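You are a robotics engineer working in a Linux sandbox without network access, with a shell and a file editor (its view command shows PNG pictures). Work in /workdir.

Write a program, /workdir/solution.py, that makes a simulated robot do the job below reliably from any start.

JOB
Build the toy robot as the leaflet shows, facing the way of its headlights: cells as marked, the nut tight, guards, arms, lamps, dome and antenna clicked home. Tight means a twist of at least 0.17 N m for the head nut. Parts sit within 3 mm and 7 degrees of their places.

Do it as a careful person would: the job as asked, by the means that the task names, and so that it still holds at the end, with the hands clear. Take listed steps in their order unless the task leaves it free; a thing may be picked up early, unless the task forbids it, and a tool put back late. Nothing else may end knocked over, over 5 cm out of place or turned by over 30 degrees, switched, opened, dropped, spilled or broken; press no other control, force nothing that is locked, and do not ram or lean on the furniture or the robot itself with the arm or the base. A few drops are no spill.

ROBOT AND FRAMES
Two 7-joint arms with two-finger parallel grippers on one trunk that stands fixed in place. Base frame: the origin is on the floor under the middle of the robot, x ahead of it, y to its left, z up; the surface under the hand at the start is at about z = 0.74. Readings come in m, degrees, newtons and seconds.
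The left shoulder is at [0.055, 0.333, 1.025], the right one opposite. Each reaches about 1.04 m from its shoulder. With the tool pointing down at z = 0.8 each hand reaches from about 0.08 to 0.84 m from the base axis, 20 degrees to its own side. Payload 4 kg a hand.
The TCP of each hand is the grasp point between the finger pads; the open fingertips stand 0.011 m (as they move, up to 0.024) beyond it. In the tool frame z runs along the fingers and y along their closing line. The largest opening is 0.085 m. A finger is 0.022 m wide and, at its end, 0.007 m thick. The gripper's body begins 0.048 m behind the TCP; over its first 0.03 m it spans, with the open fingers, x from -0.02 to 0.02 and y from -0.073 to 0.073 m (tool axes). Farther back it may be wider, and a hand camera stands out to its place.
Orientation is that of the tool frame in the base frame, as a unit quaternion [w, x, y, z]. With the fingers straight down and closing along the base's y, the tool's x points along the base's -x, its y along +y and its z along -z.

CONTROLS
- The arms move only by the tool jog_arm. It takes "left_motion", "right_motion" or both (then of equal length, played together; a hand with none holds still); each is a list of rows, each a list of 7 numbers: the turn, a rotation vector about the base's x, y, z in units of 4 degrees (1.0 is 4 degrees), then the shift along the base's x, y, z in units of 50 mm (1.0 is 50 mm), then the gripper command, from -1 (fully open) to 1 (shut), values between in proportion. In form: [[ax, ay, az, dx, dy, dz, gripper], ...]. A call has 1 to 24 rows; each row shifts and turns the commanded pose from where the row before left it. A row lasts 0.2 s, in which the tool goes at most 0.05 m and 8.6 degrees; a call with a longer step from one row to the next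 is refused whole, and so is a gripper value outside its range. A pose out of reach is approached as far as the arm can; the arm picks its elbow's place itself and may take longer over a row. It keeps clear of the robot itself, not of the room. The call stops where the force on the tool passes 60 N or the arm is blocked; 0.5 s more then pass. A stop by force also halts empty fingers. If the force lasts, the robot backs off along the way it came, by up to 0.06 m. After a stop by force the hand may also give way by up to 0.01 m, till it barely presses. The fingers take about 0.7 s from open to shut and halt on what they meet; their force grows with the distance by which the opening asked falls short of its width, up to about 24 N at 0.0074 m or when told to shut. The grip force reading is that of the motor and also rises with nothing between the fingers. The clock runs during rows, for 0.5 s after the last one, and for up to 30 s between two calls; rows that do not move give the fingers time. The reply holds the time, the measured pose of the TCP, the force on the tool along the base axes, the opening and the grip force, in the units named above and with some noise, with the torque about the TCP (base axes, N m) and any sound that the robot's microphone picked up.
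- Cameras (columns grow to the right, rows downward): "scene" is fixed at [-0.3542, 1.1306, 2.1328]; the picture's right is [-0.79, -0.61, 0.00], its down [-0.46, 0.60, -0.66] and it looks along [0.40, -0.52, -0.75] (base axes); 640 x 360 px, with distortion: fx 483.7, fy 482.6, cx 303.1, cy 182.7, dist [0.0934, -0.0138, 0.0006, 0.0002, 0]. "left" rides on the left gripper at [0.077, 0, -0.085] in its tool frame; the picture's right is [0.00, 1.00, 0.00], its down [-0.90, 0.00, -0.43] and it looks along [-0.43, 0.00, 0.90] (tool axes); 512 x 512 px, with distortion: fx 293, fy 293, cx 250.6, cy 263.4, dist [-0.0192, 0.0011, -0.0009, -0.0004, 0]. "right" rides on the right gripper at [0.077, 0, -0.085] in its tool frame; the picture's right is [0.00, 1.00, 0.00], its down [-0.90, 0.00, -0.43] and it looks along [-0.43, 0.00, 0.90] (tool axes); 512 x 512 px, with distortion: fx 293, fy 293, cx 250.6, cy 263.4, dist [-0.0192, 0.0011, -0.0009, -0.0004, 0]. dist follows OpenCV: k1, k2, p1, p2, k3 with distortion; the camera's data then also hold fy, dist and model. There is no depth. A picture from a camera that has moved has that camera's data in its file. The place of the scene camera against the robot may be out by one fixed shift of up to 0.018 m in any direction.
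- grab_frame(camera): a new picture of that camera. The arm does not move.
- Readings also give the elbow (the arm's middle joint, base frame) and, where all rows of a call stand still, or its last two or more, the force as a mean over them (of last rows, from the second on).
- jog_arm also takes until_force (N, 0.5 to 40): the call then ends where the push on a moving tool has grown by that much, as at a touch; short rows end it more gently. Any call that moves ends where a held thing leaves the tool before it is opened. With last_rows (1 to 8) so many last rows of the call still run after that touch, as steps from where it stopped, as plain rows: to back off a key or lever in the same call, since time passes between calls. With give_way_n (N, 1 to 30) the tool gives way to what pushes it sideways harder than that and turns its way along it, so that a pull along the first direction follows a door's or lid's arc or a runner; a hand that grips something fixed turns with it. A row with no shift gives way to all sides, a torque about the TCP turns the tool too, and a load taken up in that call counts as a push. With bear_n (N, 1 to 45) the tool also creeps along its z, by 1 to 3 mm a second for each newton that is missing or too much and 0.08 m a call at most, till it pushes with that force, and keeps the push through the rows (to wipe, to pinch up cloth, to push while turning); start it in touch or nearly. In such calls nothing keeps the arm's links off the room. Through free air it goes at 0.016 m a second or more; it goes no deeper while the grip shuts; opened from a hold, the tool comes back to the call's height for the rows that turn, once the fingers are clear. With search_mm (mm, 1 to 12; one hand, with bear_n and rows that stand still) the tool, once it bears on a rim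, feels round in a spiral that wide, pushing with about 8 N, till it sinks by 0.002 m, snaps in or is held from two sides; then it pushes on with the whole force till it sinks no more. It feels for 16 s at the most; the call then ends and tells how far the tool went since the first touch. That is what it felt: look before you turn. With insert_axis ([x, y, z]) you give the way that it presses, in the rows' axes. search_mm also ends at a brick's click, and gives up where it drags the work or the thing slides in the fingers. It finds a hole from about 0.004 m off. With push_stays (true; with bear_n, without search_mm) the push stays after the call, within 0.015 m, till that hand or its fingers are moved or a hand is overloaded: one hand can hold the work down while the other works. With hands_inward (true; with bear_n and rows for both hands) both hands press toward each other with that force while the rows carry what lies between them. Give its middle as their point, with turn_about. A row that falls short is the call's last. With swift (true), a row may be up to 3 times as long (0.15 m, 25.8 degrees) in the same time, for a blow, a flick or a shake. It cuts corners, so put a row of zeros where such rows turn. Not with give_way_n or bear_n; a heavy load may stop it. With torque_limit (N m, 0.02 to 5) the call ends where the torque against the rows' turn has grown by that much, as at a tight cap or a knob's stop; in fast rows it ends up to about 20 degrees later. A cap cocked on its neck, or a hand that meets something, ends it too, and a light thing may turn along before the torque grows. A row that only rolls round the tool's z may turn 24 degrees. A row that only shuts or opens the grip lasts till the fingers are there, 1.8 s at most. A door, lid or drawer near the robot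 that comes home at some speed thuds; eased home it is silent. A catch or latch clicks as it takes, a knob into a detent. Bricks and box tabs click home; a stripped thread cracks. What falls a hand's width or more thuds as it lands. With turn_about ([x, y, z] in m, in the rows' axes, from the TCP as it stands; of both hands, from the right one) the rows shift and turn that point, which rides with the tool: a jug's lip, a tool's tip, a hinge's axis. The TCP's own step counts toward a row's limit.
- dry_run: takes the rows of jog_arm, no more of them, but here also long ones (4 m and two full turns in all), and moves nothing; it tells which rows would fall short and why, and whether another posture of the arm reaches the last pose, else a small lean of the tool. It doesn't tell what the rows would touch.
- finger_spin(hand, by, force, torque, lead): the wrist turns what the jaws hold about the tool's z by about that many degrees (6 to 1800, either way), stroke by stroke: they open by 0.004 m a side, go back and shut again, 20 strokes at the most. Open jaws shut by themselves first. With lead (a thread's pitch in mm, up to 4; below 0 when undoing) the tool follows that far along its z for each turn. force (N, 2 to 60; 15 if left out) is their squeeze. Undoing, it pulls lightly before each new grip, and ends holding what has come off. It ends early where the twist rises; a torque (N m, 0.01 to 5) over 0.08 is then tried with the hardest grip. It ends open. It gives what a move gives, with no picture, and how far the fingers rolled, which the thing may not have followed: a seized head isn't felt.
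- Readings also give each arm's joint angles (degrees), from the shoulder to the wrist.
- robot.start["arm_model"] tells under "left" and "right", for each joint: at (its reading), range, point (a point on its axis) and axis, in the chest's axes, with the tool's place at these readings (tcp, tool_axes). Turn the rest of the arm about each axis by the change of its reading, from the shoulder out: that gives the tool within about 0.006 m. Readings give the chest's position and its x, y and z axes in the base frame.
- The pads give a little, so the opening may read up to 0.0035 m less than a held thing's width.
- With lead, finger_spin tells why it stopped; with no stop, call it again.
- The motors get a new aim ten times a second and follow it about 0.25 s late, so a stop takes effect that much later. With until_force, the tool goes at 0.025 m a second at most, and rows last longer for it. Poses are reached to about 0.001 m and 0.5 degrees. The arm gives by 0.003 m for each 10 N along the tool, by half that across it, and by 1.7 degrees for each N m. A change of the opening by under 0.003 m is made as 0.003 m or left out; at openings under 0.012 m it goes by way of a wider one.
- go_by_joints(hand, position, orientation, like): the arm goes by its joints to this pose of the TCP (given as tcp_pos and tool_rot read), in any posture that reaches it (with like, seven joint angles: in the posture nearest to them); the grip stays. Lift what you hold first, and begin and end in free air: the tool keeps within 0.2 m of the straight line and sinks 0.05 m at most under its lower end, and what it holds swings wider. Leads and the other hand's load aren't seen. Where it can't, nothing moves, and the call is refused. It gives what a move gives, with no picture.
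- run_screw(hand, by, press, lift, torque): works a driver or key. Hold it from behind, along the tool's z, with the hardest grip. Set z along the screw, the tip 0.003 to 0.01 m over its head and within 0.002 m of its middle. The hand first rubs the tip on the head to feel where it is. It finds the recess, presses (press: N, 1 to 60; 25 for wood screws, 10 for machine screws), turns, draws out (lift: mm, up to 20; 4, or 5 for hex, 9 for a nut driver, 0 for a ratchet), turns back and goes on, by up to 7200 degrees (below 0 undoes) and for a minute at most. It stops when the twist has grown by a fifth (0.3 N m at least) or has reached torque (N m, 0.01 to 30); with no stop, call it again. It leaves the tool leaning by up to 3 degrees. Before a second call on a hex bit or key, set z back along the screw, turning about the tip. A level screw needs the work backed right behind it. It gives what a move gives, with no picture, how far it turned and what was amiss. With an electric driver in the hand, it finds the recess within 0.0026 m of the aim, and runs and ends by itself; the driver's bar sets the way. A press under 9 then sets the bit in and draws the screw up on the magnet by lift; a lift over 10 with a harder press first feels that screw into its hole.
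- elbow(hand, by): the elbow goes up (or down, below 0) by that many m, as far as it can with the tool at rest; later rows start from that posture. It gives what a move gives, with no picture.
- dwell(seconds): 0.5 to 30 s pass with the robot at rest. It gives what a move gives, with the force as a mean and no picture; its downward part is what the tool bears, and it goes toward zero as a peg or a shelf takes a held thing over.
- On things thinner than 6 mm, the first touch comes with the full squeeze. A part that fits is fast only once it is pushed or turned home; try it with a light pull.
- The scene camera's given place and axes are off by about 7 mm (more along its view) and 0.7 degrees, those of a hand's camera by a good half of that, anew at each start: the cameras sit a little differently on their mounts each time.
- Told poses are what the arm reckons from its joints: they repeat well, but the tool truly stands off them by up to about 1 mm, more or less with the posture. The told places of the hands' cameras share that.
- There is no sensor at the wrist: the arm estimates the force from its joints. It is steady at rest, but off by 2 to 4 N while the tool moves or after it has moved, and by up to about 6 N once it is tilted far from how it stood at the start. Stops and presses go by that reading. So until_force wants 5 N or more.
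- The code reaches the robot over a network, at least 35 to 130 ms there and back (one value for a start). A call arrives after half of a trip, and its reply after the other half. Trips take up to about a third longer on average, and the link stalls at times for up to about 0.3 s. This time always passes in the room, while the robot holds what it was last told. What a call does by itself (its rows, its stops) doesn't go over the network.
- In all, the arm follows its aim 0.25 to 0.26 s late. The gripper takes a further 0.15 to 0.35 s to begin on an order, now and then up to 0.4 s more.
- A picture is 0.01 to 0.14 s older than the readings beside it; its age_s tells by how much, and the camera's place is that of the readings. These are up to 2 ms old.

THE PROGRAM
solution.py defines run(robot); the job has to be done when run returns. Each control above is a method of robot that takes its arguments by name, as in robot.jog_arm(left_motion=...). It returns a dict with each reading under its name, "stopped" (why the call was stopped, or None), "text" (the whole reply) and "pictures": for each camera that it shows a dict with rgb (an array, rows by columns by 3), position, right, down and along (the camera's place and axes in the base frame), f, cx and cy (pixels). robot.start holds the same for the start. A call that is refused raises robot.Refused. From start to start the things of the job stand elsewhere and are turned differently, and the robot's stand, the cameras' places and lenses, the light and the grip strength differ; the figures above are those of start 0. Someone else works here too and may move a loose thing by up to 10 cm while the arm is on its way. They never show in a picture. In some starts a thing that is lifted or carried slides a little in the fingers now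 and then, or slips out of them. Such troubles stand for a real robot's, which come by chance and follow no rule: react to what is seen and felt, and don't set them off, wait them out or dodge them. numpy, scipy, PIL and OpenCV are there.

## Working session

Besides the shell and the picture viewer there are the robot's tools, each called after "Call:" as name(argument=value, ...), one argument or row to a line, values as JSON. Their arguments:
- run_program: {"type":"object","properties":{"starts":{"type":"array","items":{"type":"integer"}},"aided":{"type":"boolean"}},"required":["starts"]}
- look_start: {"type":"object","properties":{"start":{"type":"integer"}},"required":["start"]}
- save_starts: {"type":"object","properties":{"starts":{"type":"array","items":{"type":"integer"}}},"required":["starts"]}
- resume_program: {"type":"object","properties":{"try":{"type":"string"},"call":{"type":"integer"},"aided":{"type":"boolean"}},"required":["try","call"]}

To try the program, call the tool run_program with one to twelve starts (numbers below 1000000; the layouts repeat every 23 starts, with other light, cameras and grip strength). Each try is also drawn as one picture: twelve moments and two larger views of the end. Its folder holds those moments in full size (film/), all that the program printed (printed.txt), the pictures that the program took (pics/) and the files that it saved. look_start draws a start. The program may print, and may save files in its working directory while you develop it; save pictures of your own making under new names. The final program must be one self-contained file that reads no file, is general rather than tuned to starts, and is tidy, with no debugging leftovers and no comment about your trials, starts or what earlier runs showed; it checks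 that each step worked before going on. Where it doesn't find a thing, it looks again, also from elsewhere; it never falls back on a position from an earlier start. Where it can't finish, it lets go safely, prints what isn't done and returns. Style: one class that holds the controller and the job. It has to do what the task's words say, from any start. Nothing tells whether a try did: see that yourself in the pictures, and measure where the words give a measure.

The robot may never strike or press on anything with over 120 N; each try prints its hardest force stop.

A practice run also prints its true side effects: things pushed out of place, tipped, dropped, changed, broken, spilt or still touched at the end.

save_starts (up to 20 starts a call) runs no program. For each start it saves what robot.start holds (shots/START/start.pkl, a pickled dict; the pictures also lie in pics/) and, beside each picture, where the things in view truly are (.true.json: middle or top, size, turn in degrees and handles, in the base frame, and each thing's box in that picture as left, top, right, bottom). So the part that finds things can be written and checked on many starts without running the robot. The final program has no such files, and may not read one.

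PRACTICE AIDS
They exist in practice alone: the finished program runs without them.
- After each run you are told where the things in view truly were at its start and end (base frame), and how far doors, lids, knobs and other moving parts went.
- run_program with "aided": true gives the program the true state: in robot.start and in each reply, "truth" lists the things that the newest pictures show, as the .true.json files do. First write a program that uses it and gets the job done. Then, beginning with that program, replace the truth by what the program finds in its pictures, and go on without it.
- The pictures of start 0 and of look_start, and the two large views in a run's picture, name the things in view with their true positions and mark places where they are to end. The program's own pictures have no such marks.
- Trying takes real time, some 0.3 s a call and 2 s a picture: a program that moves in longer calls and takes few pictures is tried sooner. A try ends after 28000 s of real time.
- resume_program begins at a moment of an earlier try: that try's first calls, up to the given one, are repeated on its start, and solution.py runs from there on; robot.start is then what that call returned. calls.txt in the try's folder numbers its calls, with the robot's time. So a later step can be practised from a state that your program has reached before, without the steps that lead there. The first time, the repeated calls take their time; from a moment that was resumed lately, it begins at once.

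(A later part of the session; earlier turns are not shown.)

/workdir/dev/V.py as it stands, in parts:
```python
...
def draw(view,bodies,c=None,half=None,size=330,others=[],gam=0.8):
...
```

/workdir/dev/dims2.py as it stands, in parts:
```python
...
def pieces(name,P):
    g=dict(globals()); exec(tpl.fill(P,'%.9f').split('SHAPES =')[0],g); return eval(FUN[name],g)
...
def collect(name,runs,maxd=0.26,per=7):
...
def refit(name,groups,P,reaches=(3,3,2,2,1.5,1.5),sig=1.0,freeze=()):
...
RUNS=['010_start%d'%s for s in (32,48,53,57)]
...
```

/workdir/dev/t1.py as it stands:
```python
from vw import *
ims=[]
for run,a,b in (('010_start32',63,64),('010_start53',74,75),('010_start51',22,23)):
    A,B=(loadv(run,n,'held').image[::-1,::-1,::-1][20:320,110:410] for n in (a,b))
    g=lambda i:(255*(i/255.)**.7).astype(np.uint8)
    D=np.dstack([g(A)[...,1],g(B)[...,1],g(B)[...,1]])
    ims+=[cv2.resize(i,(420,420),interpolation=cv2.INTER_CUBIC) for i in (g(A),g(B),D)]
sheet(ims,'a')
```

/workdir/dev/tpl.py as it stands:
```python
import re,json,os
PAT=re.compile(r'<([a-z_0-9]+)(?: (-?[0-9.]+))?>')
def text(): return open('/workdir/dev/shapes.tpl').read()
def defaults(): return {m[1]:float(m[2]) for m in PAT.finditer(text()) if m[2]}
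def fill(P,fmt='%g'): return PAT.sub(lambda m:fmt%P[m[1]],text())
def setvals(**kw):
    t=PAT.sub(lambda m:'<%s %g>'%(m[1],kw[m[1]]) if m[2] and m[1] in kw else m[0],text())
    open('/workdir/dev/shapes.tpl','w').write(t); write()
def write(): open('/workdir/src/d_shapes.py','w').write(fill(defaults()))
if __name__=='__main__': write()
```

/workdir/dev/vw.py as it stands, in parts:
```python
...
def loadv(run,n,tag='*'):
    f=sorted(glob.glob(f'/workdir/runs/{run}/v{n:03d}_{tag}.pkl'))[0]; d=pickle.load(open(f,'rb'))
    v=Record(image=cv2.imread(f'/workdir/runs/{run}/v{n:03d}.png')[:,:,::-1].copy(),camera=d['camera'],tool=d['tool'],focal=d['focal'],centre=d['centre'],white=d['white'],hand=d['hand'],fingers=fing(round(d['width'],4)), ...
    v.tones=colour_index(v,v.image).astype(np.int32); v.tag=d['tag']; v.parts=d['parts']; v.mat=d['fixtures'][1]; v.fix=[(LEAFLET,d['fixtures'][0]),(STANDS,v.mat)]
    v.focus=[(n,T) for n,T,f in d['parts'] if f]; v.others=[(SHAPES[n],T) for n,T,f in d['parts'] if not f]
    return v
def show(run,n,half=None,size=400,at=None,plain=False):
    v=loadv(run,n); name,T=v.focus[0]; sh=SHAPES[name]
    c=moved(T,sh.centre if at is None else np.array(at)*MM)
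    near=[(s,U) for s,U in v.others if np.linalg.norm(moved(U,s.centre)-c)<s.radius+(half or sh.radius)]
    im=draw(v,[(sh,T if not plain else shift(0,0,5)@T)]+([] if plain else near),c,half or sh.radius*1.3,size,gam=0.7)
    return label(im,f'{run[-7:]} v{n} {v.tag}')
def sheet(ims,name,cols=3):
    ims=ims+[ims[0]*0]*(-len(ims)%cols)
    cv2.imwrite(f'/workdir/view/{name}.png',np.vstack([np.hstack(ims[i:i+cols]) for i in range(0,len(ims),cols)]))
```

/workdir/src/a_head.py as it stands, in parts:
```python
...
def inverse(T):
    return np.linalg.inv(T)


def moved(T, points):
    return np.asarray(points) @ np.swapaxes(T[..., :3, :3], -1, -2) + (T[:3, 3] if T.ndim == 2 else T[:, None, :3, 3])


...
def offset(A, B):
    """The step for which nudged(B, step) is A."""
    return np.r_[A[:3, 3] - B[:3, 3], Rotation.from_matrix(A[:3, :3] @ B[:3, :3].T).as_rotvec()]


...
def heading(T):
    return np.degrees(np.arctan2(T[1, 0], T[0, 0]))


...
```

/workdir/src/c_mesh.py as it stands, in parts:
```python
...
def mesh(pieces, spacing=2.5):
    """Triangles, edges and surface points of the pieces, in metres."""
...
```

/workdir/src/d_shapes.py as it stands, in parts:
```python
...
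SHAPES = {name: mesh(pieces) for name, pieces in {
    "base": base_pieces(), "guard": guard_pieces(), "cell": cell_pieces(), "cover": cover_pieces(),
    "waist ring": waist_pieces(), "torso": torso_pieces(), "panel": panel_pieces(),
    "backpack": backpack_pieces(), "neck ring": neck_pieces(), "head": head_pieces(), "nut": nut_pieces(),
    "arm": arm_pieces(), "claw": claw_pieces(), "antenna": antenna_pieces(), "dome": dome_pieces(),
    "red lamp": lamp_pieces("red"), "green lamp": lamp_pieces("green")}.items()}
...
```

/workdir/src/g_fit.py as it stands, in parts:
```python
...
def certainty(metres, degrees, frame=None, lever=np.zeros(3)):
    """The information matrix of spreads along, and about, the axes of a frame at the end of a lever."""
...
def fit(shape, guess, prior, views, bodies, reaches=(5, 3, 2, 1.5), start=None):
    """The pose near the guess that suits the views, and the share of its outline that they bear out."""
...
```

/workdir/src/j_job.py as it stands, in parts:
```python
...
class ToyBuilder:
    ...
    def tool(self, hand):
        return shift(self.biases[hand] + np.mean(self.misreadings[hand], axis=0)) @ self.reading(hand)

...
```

View /workdir/view/a.png

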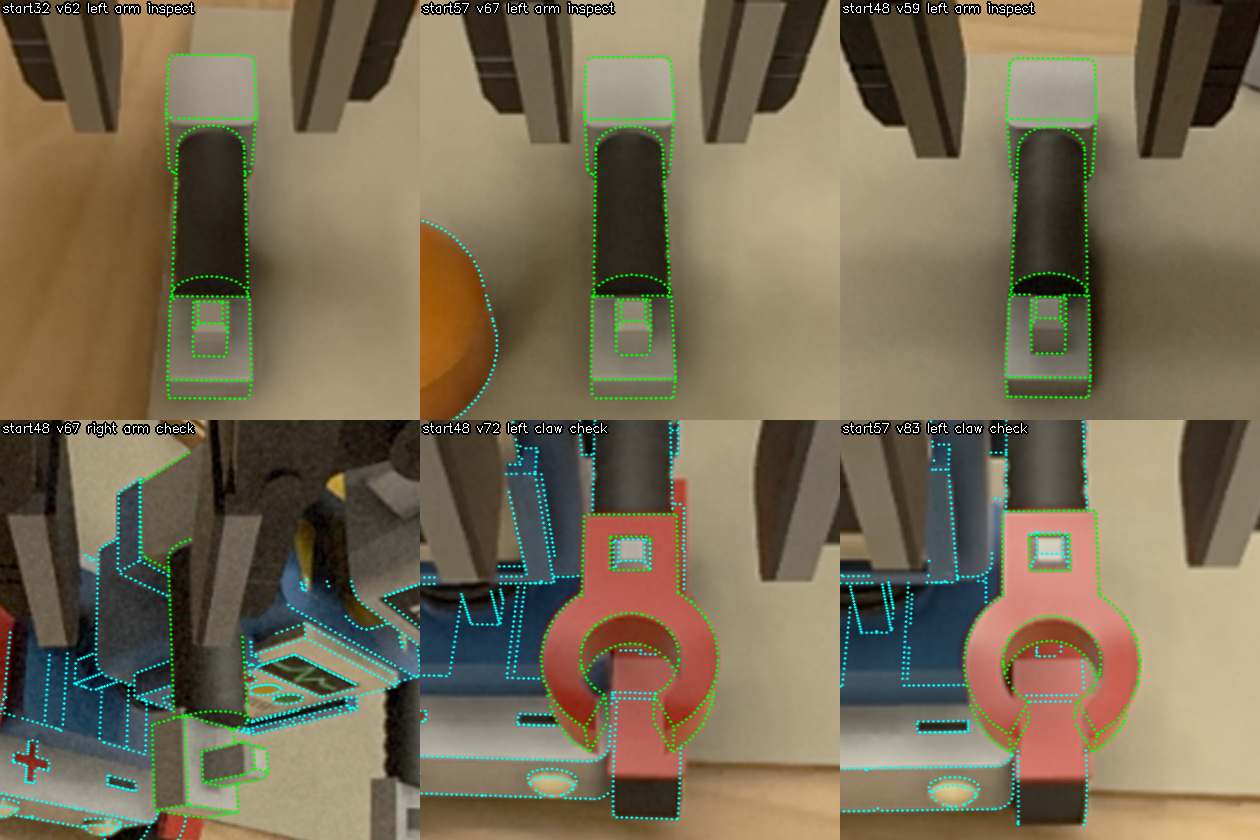

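```bash
cd /workdir/dev; sed -i "s/22,23/23,24/" t1.py; cat >> t1.py <<'E'
E
sed -i "s/^sheet(ims,'a')/sheet(ims[:6]+[show('010_start51',n,0.045,420) for n in (23,24,25)],'a')/" t1.py; ./py t1.py; grep -A12 "== left cell" ../runs/010_start51/log.txt | cut -c1-150
```

```text
== left cell  #126 t=236 cpu=25
  take cell left cost 2.1 lean 16/30 open 60 at [0.53 0.36 0.76]
    v22 inspect True [-0.2 -0.2 0.2 | -0.2 0.5 -0.6] m=0.50
  taken True w=50.2/49.5
    v23 held [-3.4 -0.2 -0.1 | -1.5 -3.3 -0.2] m=0.68 n=182
    v23 toy [0.2 -0.5 0.1 | 0.4 -0.0 0.1] m=0.59 
    v24 held [-0.9 -0.1 1.2 | -0.3 -1.1 -0.6] m=0.57 n=184
    v24 toy [0.3 -0.3 -0.3 | -0.3 -0.0 -0.6] m=0.45 
      #149 t=273 jog_arm {'until_force': 8} row 3 (left hand): touch F=[-2.8 -0.2 -0.1] Tq=[ 0.11 -0.29 -0.21] z=819.1 w=50.2 | 
  inserted True height 10.8 F [-2.8 -0.1 -0.1]
    v25 toy [-0.1 -0.0 -0.1 | 0.2 -0.0 0.6] m=0.61 
  v25 CHECK left cell False [-0.6 0.1 4.5 | -0.5 -11.6 -0.5] m=0.59
== cover  #154 t=278 cpu=27
```

View /workdir/view/a.png

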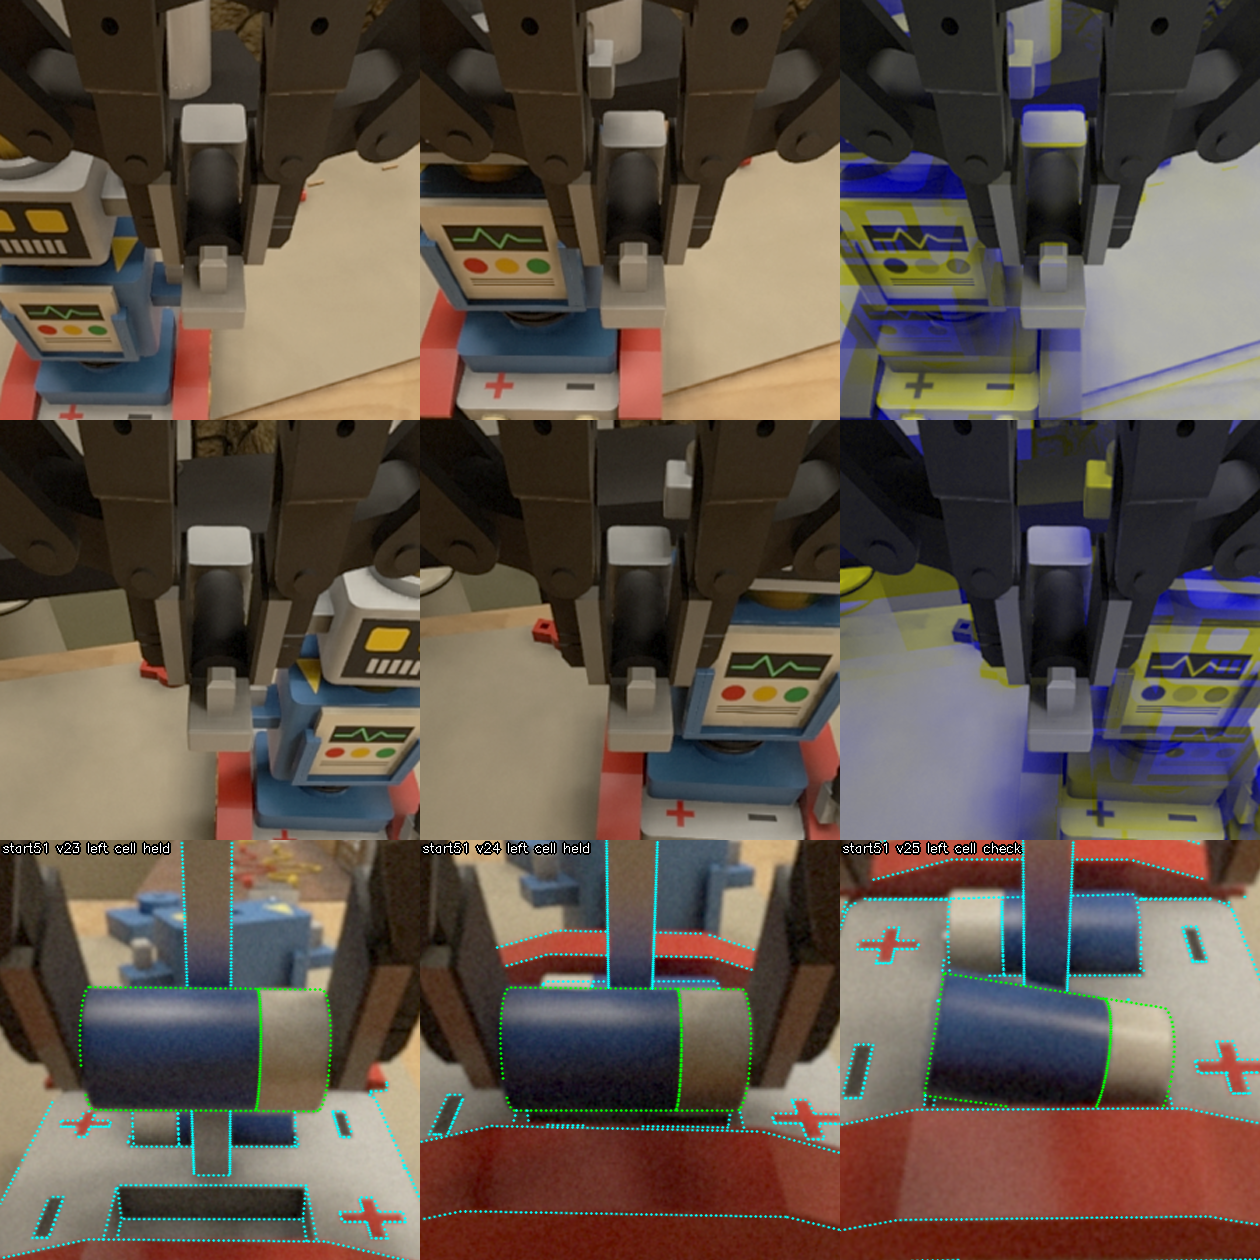

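```bash
cd /workdir/dev; cat > t1.py <<'E'
from vw import *
np.set_printoptions(precision=2,suppress=True)
ims=[]
for run,a,side,others in (('010_start32',64,1,(61,63,65,66,68,69,70,72,73,75,77)),('010_start53',70,1,(67,69,71,72,74,75,76,79,81,83)),('010_start53',75,-1,(67,69,71,72,74,75,76,79,81,83)),('010_start32',69,-1,(61,63,65,66,68,69,70,72,73,75,77)),('010_start48',61,1,(58,60,62,63,65,66,67))):
    v=loadv(run,a,'held'); T=[T for n,T,f in v.parts if n=='torso'][0]; A=v.focus[0][1]
    vs=[]
    for n in others:
        try: w=loadv(run,n); w.slack=5e-4; vs.append(w)
        except Exception: pass
    occ=[(SHAPES[n],U) for n,U,f in v.parts if n in('base','cover','head','panel','backpack','neck ring','waist ring')]
    f=fit(SHAPES['torso'],T,certainty(.002,(1,1,3)),vs+[v],occ,(3,2,1.5,1.5))
    p=np.array([0,side*.052,.058])
    print(run,a,'peg moves',moved(inverse(T),moved(f.T,p))*1000-p*1000,'rot',np.degrees(offset(f.T,T)[3:]),'socket rel',(moved(inverse(T),A[:3,3])-p)*1000,'hold z',moved(inverse(A),v.tool[:3,3])*1000,'yaw arm',heading(inverse(T)@A))
    if len(ims)<6:
        w=loadv(run,a+1); ims.append(draw(w,[(SHAPES['torso'],T)],moved(T,p-(0,0,.007)),0.018,400,gam=.7))
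        ims.append(draw(v,[(SHAPES['arm'],A)],moved(A,(.03,0,.01)),0.04,400,gam=.7))
sheet(ims[::2]+ims[1::2],'a')
E
./py t1.py
```

```text
010_start32 64 peg moves [-0.09  0.2  -0.38] rot [-0.39  0.37  0.31] socket rel [ 0.37 -0.32 -0.08] hold z [49.84 -0.11 30.02] yaw arm 0.3824187630584283
010_start53 70 peg moves [ 0.44  0.36 -0.14] rot [-0.18  0.15 -0.23] socket rel [0.87 0.38 3.28] hold z [51.48 -0.64 32.55] yaw arm 0.006974348128140906
010_start53 75 peg moves [-0.32  0.08 -0.23] rot [-0.1  -0.24 -0.09] socket rel [-1.28 -0.84  2.41] hold z [49.9  -0.22 31.96] yaw arm 0.9558182498707375
010_start32 69 peg moves [ 0.29 -0.19  0.05] rot [0.23 0.12 0.04] socket rel [ 1.04 -0.59  3.71] hold z [48.88  0.18 31.64] yaw arm 0.3995084604479136
010_start48 61 peg moves [-0.31 -0.   -0.17] rot [-0.07 -0.27  0.23] socket rel [-0.29  0.32  2.39] hold z [52.2   0.08 29.73] yaw arm -0.025791793921695616
```

View /workdir/view/a.png

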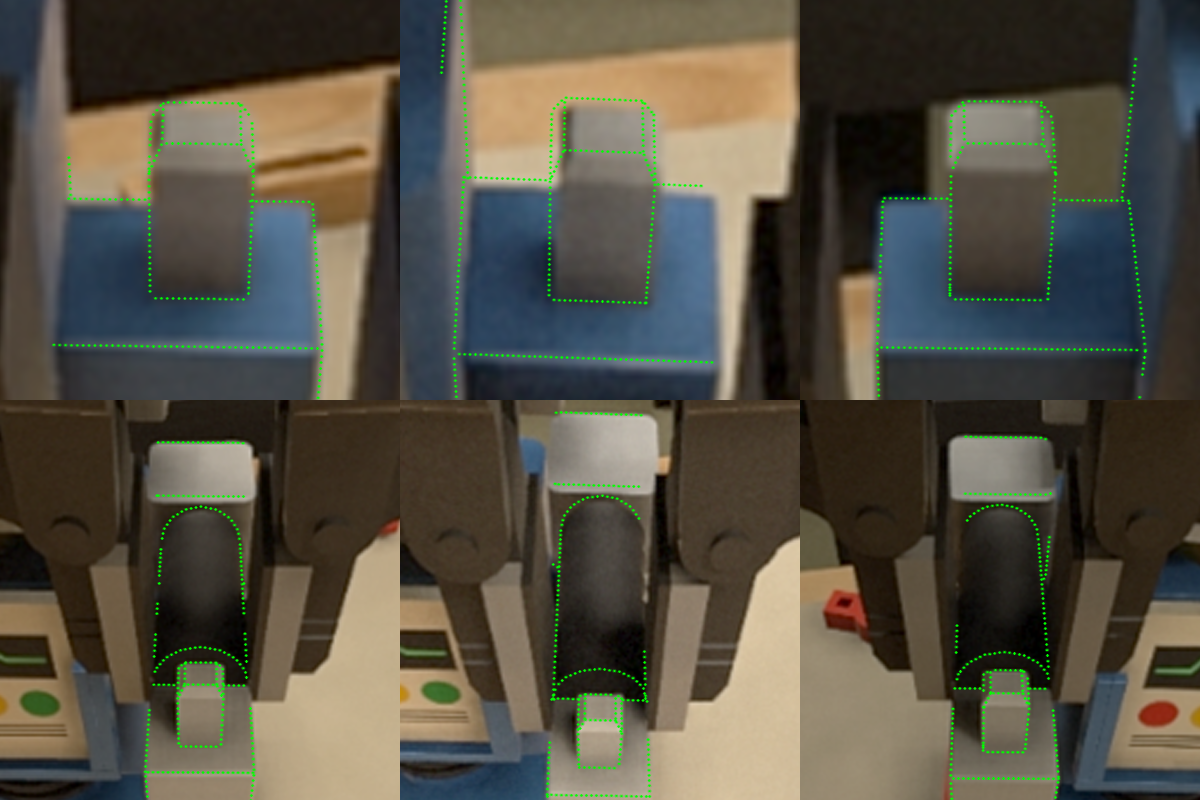

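```bash
cd /workdir/dev; cat > t1.py <<'E'
from dims2 import *
G=collect('arm',RUNS); P=tpl.defaults(); P.update(r_h=19.8,r_r=2.8,r_w0=53.5,r_w1=73.5,r_px=64.6)
P=refit('arm',G,P,reaches=(4,3,3,2,2,1.5,1.5),freeze=())
sh=mesh(pieces('arm',P)); ims=[]
for g in G:
    for v in g.views[:1]:
        if v.n in (('010_start32',62),('010_start32',64),('010_start53',70),('010_start48',59),('010_start48',65),('010_start57',69),('010_start57',77),('010_start48',66)): ims.append(draw(v,[(sh,g.T)],moved(g.T,(.03,0,.01)),0.043,400,others=v.occ,gam=.7))
sheet(ims[:6],'a')
E
./py t1.py
```

```text
arm 32 68 in 0.87 r_c 11>11.12 r_r 2.8>2.88 r_peg 3.5>3.50 r_h 19.8>20.98 r_z 10.4>10.61 r_br 8.4>8.48 r_w0 53.5>53.54 r_w1 73.5>73.39 r_wy 8.8>8.89 r_wb 0>0.56 r_wt 10>10.17 r_px 64.6>64.69 r_ph 21.2>21.44
```

View /workdir/view/a.png

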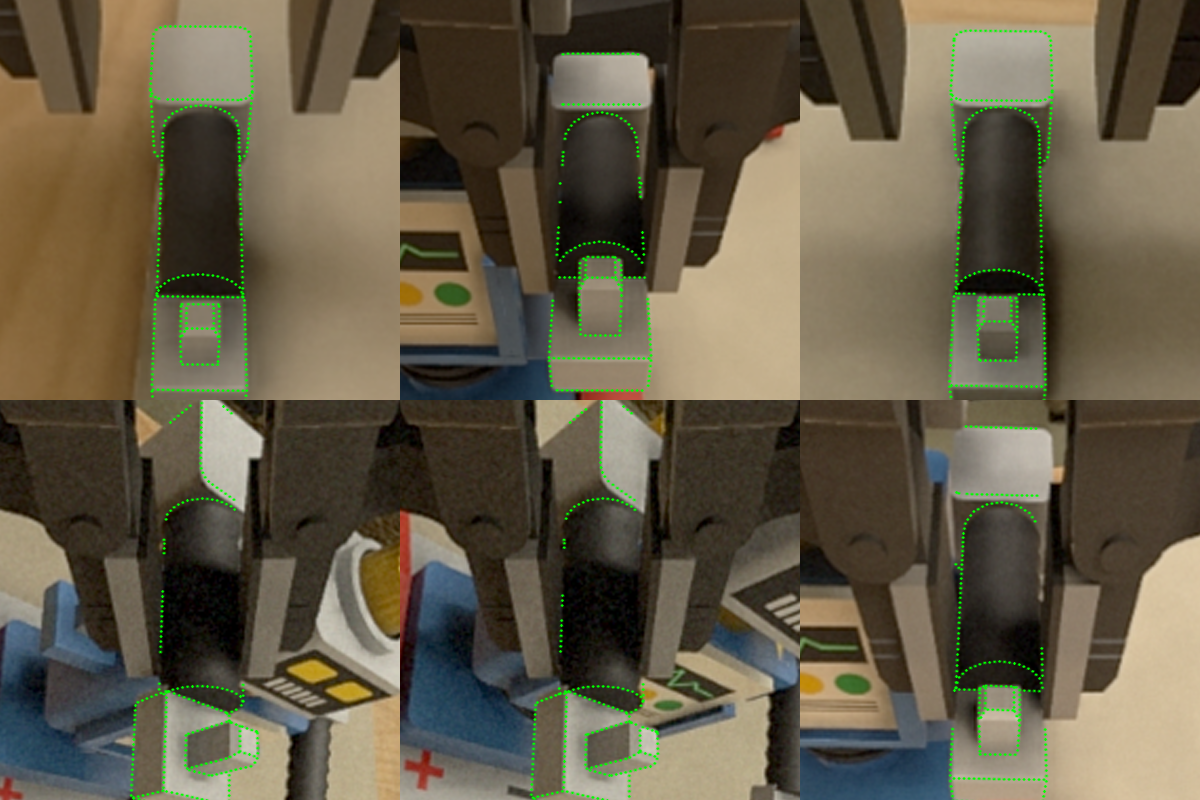

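```bash
cd /workdir/dev; python - <<'E'
t=open('shapes.tpl').read()
t=t.replace('(cube, 0), (cube, <r_h 21.2>))','(cube, 0), (cube, <r_e 19.9>), (0.72 * cube, <r_h 21.3>))')
open('shapes.tpl','w').write(t)
import tpl; tpl.setvals(r_r=2.8,r_w0=53.6,r_w1=73.5,r_px=64.7,r_z=10.6,r_br=8.45,r_wy=8.9,r_wb=0.5,r_wt=10.1,r_ph=21.4,
 l_cx=22.3,l_hole=3.7,i_f=13,i_t=29,i_0=1.5,i_bz=88,m_r=7.15,m_w=12.4,m_h=6.9,u_r=12.3,u_step=3.2,u_h=17.3,cell_end=23,h_ear=23.2,h_h=37.9,h_top=43.8,h_py=36.9,h_pr=2.6,h_ph=31.2,h_ri=14.4,h_ro=17.3,e_b=19.5,e_out=17.5,v_y=22.8,v_b=4,t_shelf=43.8,t_sb=34.8,t_r=5.3,f_bot=8.5,b_bot=8.5,b_in=18.4,p_bz=23,p_h=54.3,w_h=17.8,g_end=3,light_h=5.8)
E
sed -i 's/; P.update.*//' t1.py; ./py t1.py
```

```text
arm 32 64 in 0.87 r_c 11>11.12 r_r 2.8>2.94 r_peg 3.5>3.51 r_e 19.9>20.95 r_h 21.3>22.26(0.2) r_z 10.6>10.64 r_br 8.45>8.48 r_w0 53.6>53.65 r_w1 73.5>73.45 r_wy 8.9>8.88 r_wb 0.5>0.58 r_wt 10.1>10.22 r_px 64.7>64.78 r_ph 21.4>21.44
```

View /workdir/view/a.png

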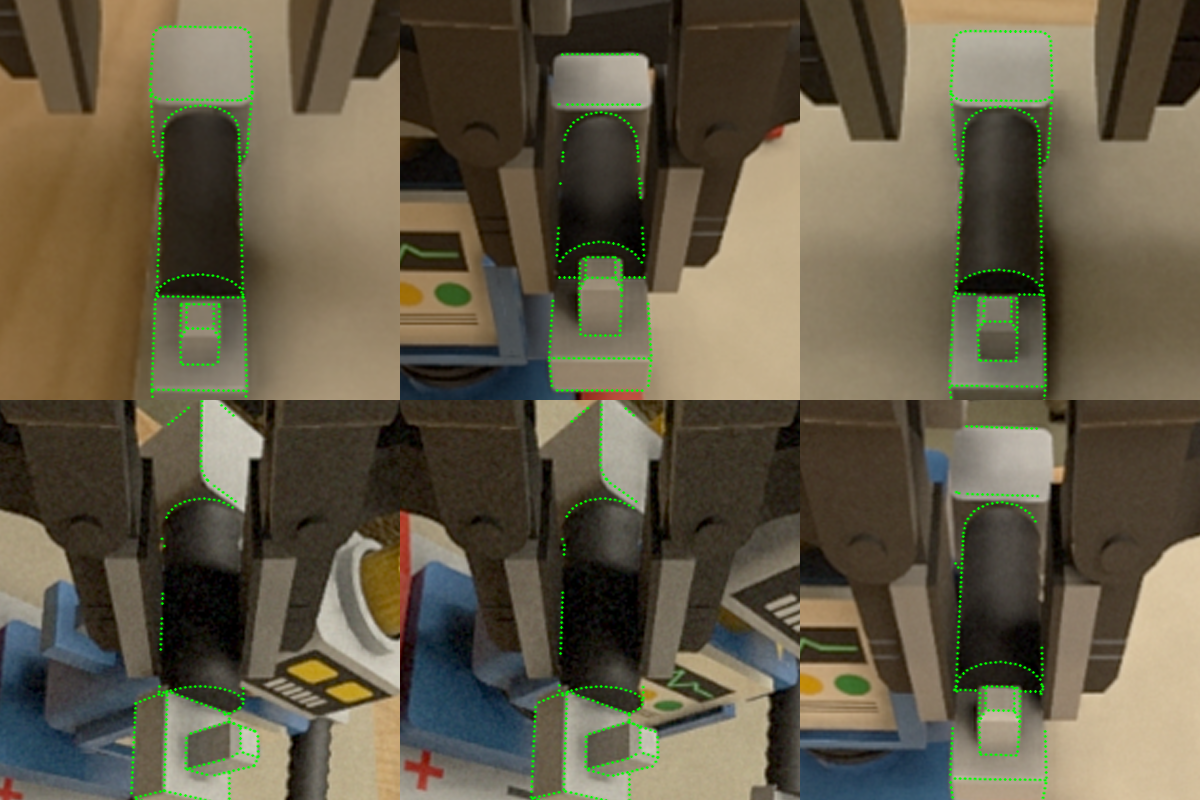

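```bash
cd /workdir/dev; python -c "
import tpl; tpl.setvals(r_e=20.9,r_h=22)"; grep -A8 "== right guard  #72" ../runs/010_start53/log.txt | cut -c1-150; sed -n 73,86p ../runs/010_start53/calls.txt | tr '\n' ';';  cat > t1.py <<'E'
from vw import *
sheet([show('010_start53',14,0.07,420),show('010_start53',15,0.07,420),show('010_start53',18,0.07,420),show('010_start51',46,0.04,420),show('010_start51',47,0.07,420),show('010_start53',55,0.05,420),show('010_start57',44,0.05,420),show('010_start53',93,0.025,420),show('010_start53',94,0.025,420)],'a')
E
./py t1.py
```

```text
== right guard  #72 t=130 cpu=21
  take guard right cost 5.2 lean 0/0 open 34 at [ 0.69 -0.01  0.74]
    v14 inspect True [0.2 -0.3 0.4 | -0.3 -0.1 -0.1] m=1.00
  taken False w=33.8/23.0
== right guard  #85 t=156 cpu=25
  take guard right cost 5.0 lean 0/0 open 34 at [ 0.69 -0.01  0.74]
    v15 inspect False [0.0 0.0 0.0 | 0.0 0.0 0.0] m=0.17
  taken False w=33.8/23.0
== right guard  #89 t=161 cpu=28
73 134.1 s elbow;74 140.9 s jog_arm;75 143.3 s jog_arm;76 144.4 s dwell;77 144.4 s grab_frame;78 146.2 s jog_arm;79 148.6 s jog_arm;80 149.4 s jog_arm;81 150.1 s jog_arm;82 150.9 s jog_arm;83 152.3 s jog_arm;84 153.7 s jog_arm;85 155.9 s jog_arm;86 158.7 s elbow;
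```

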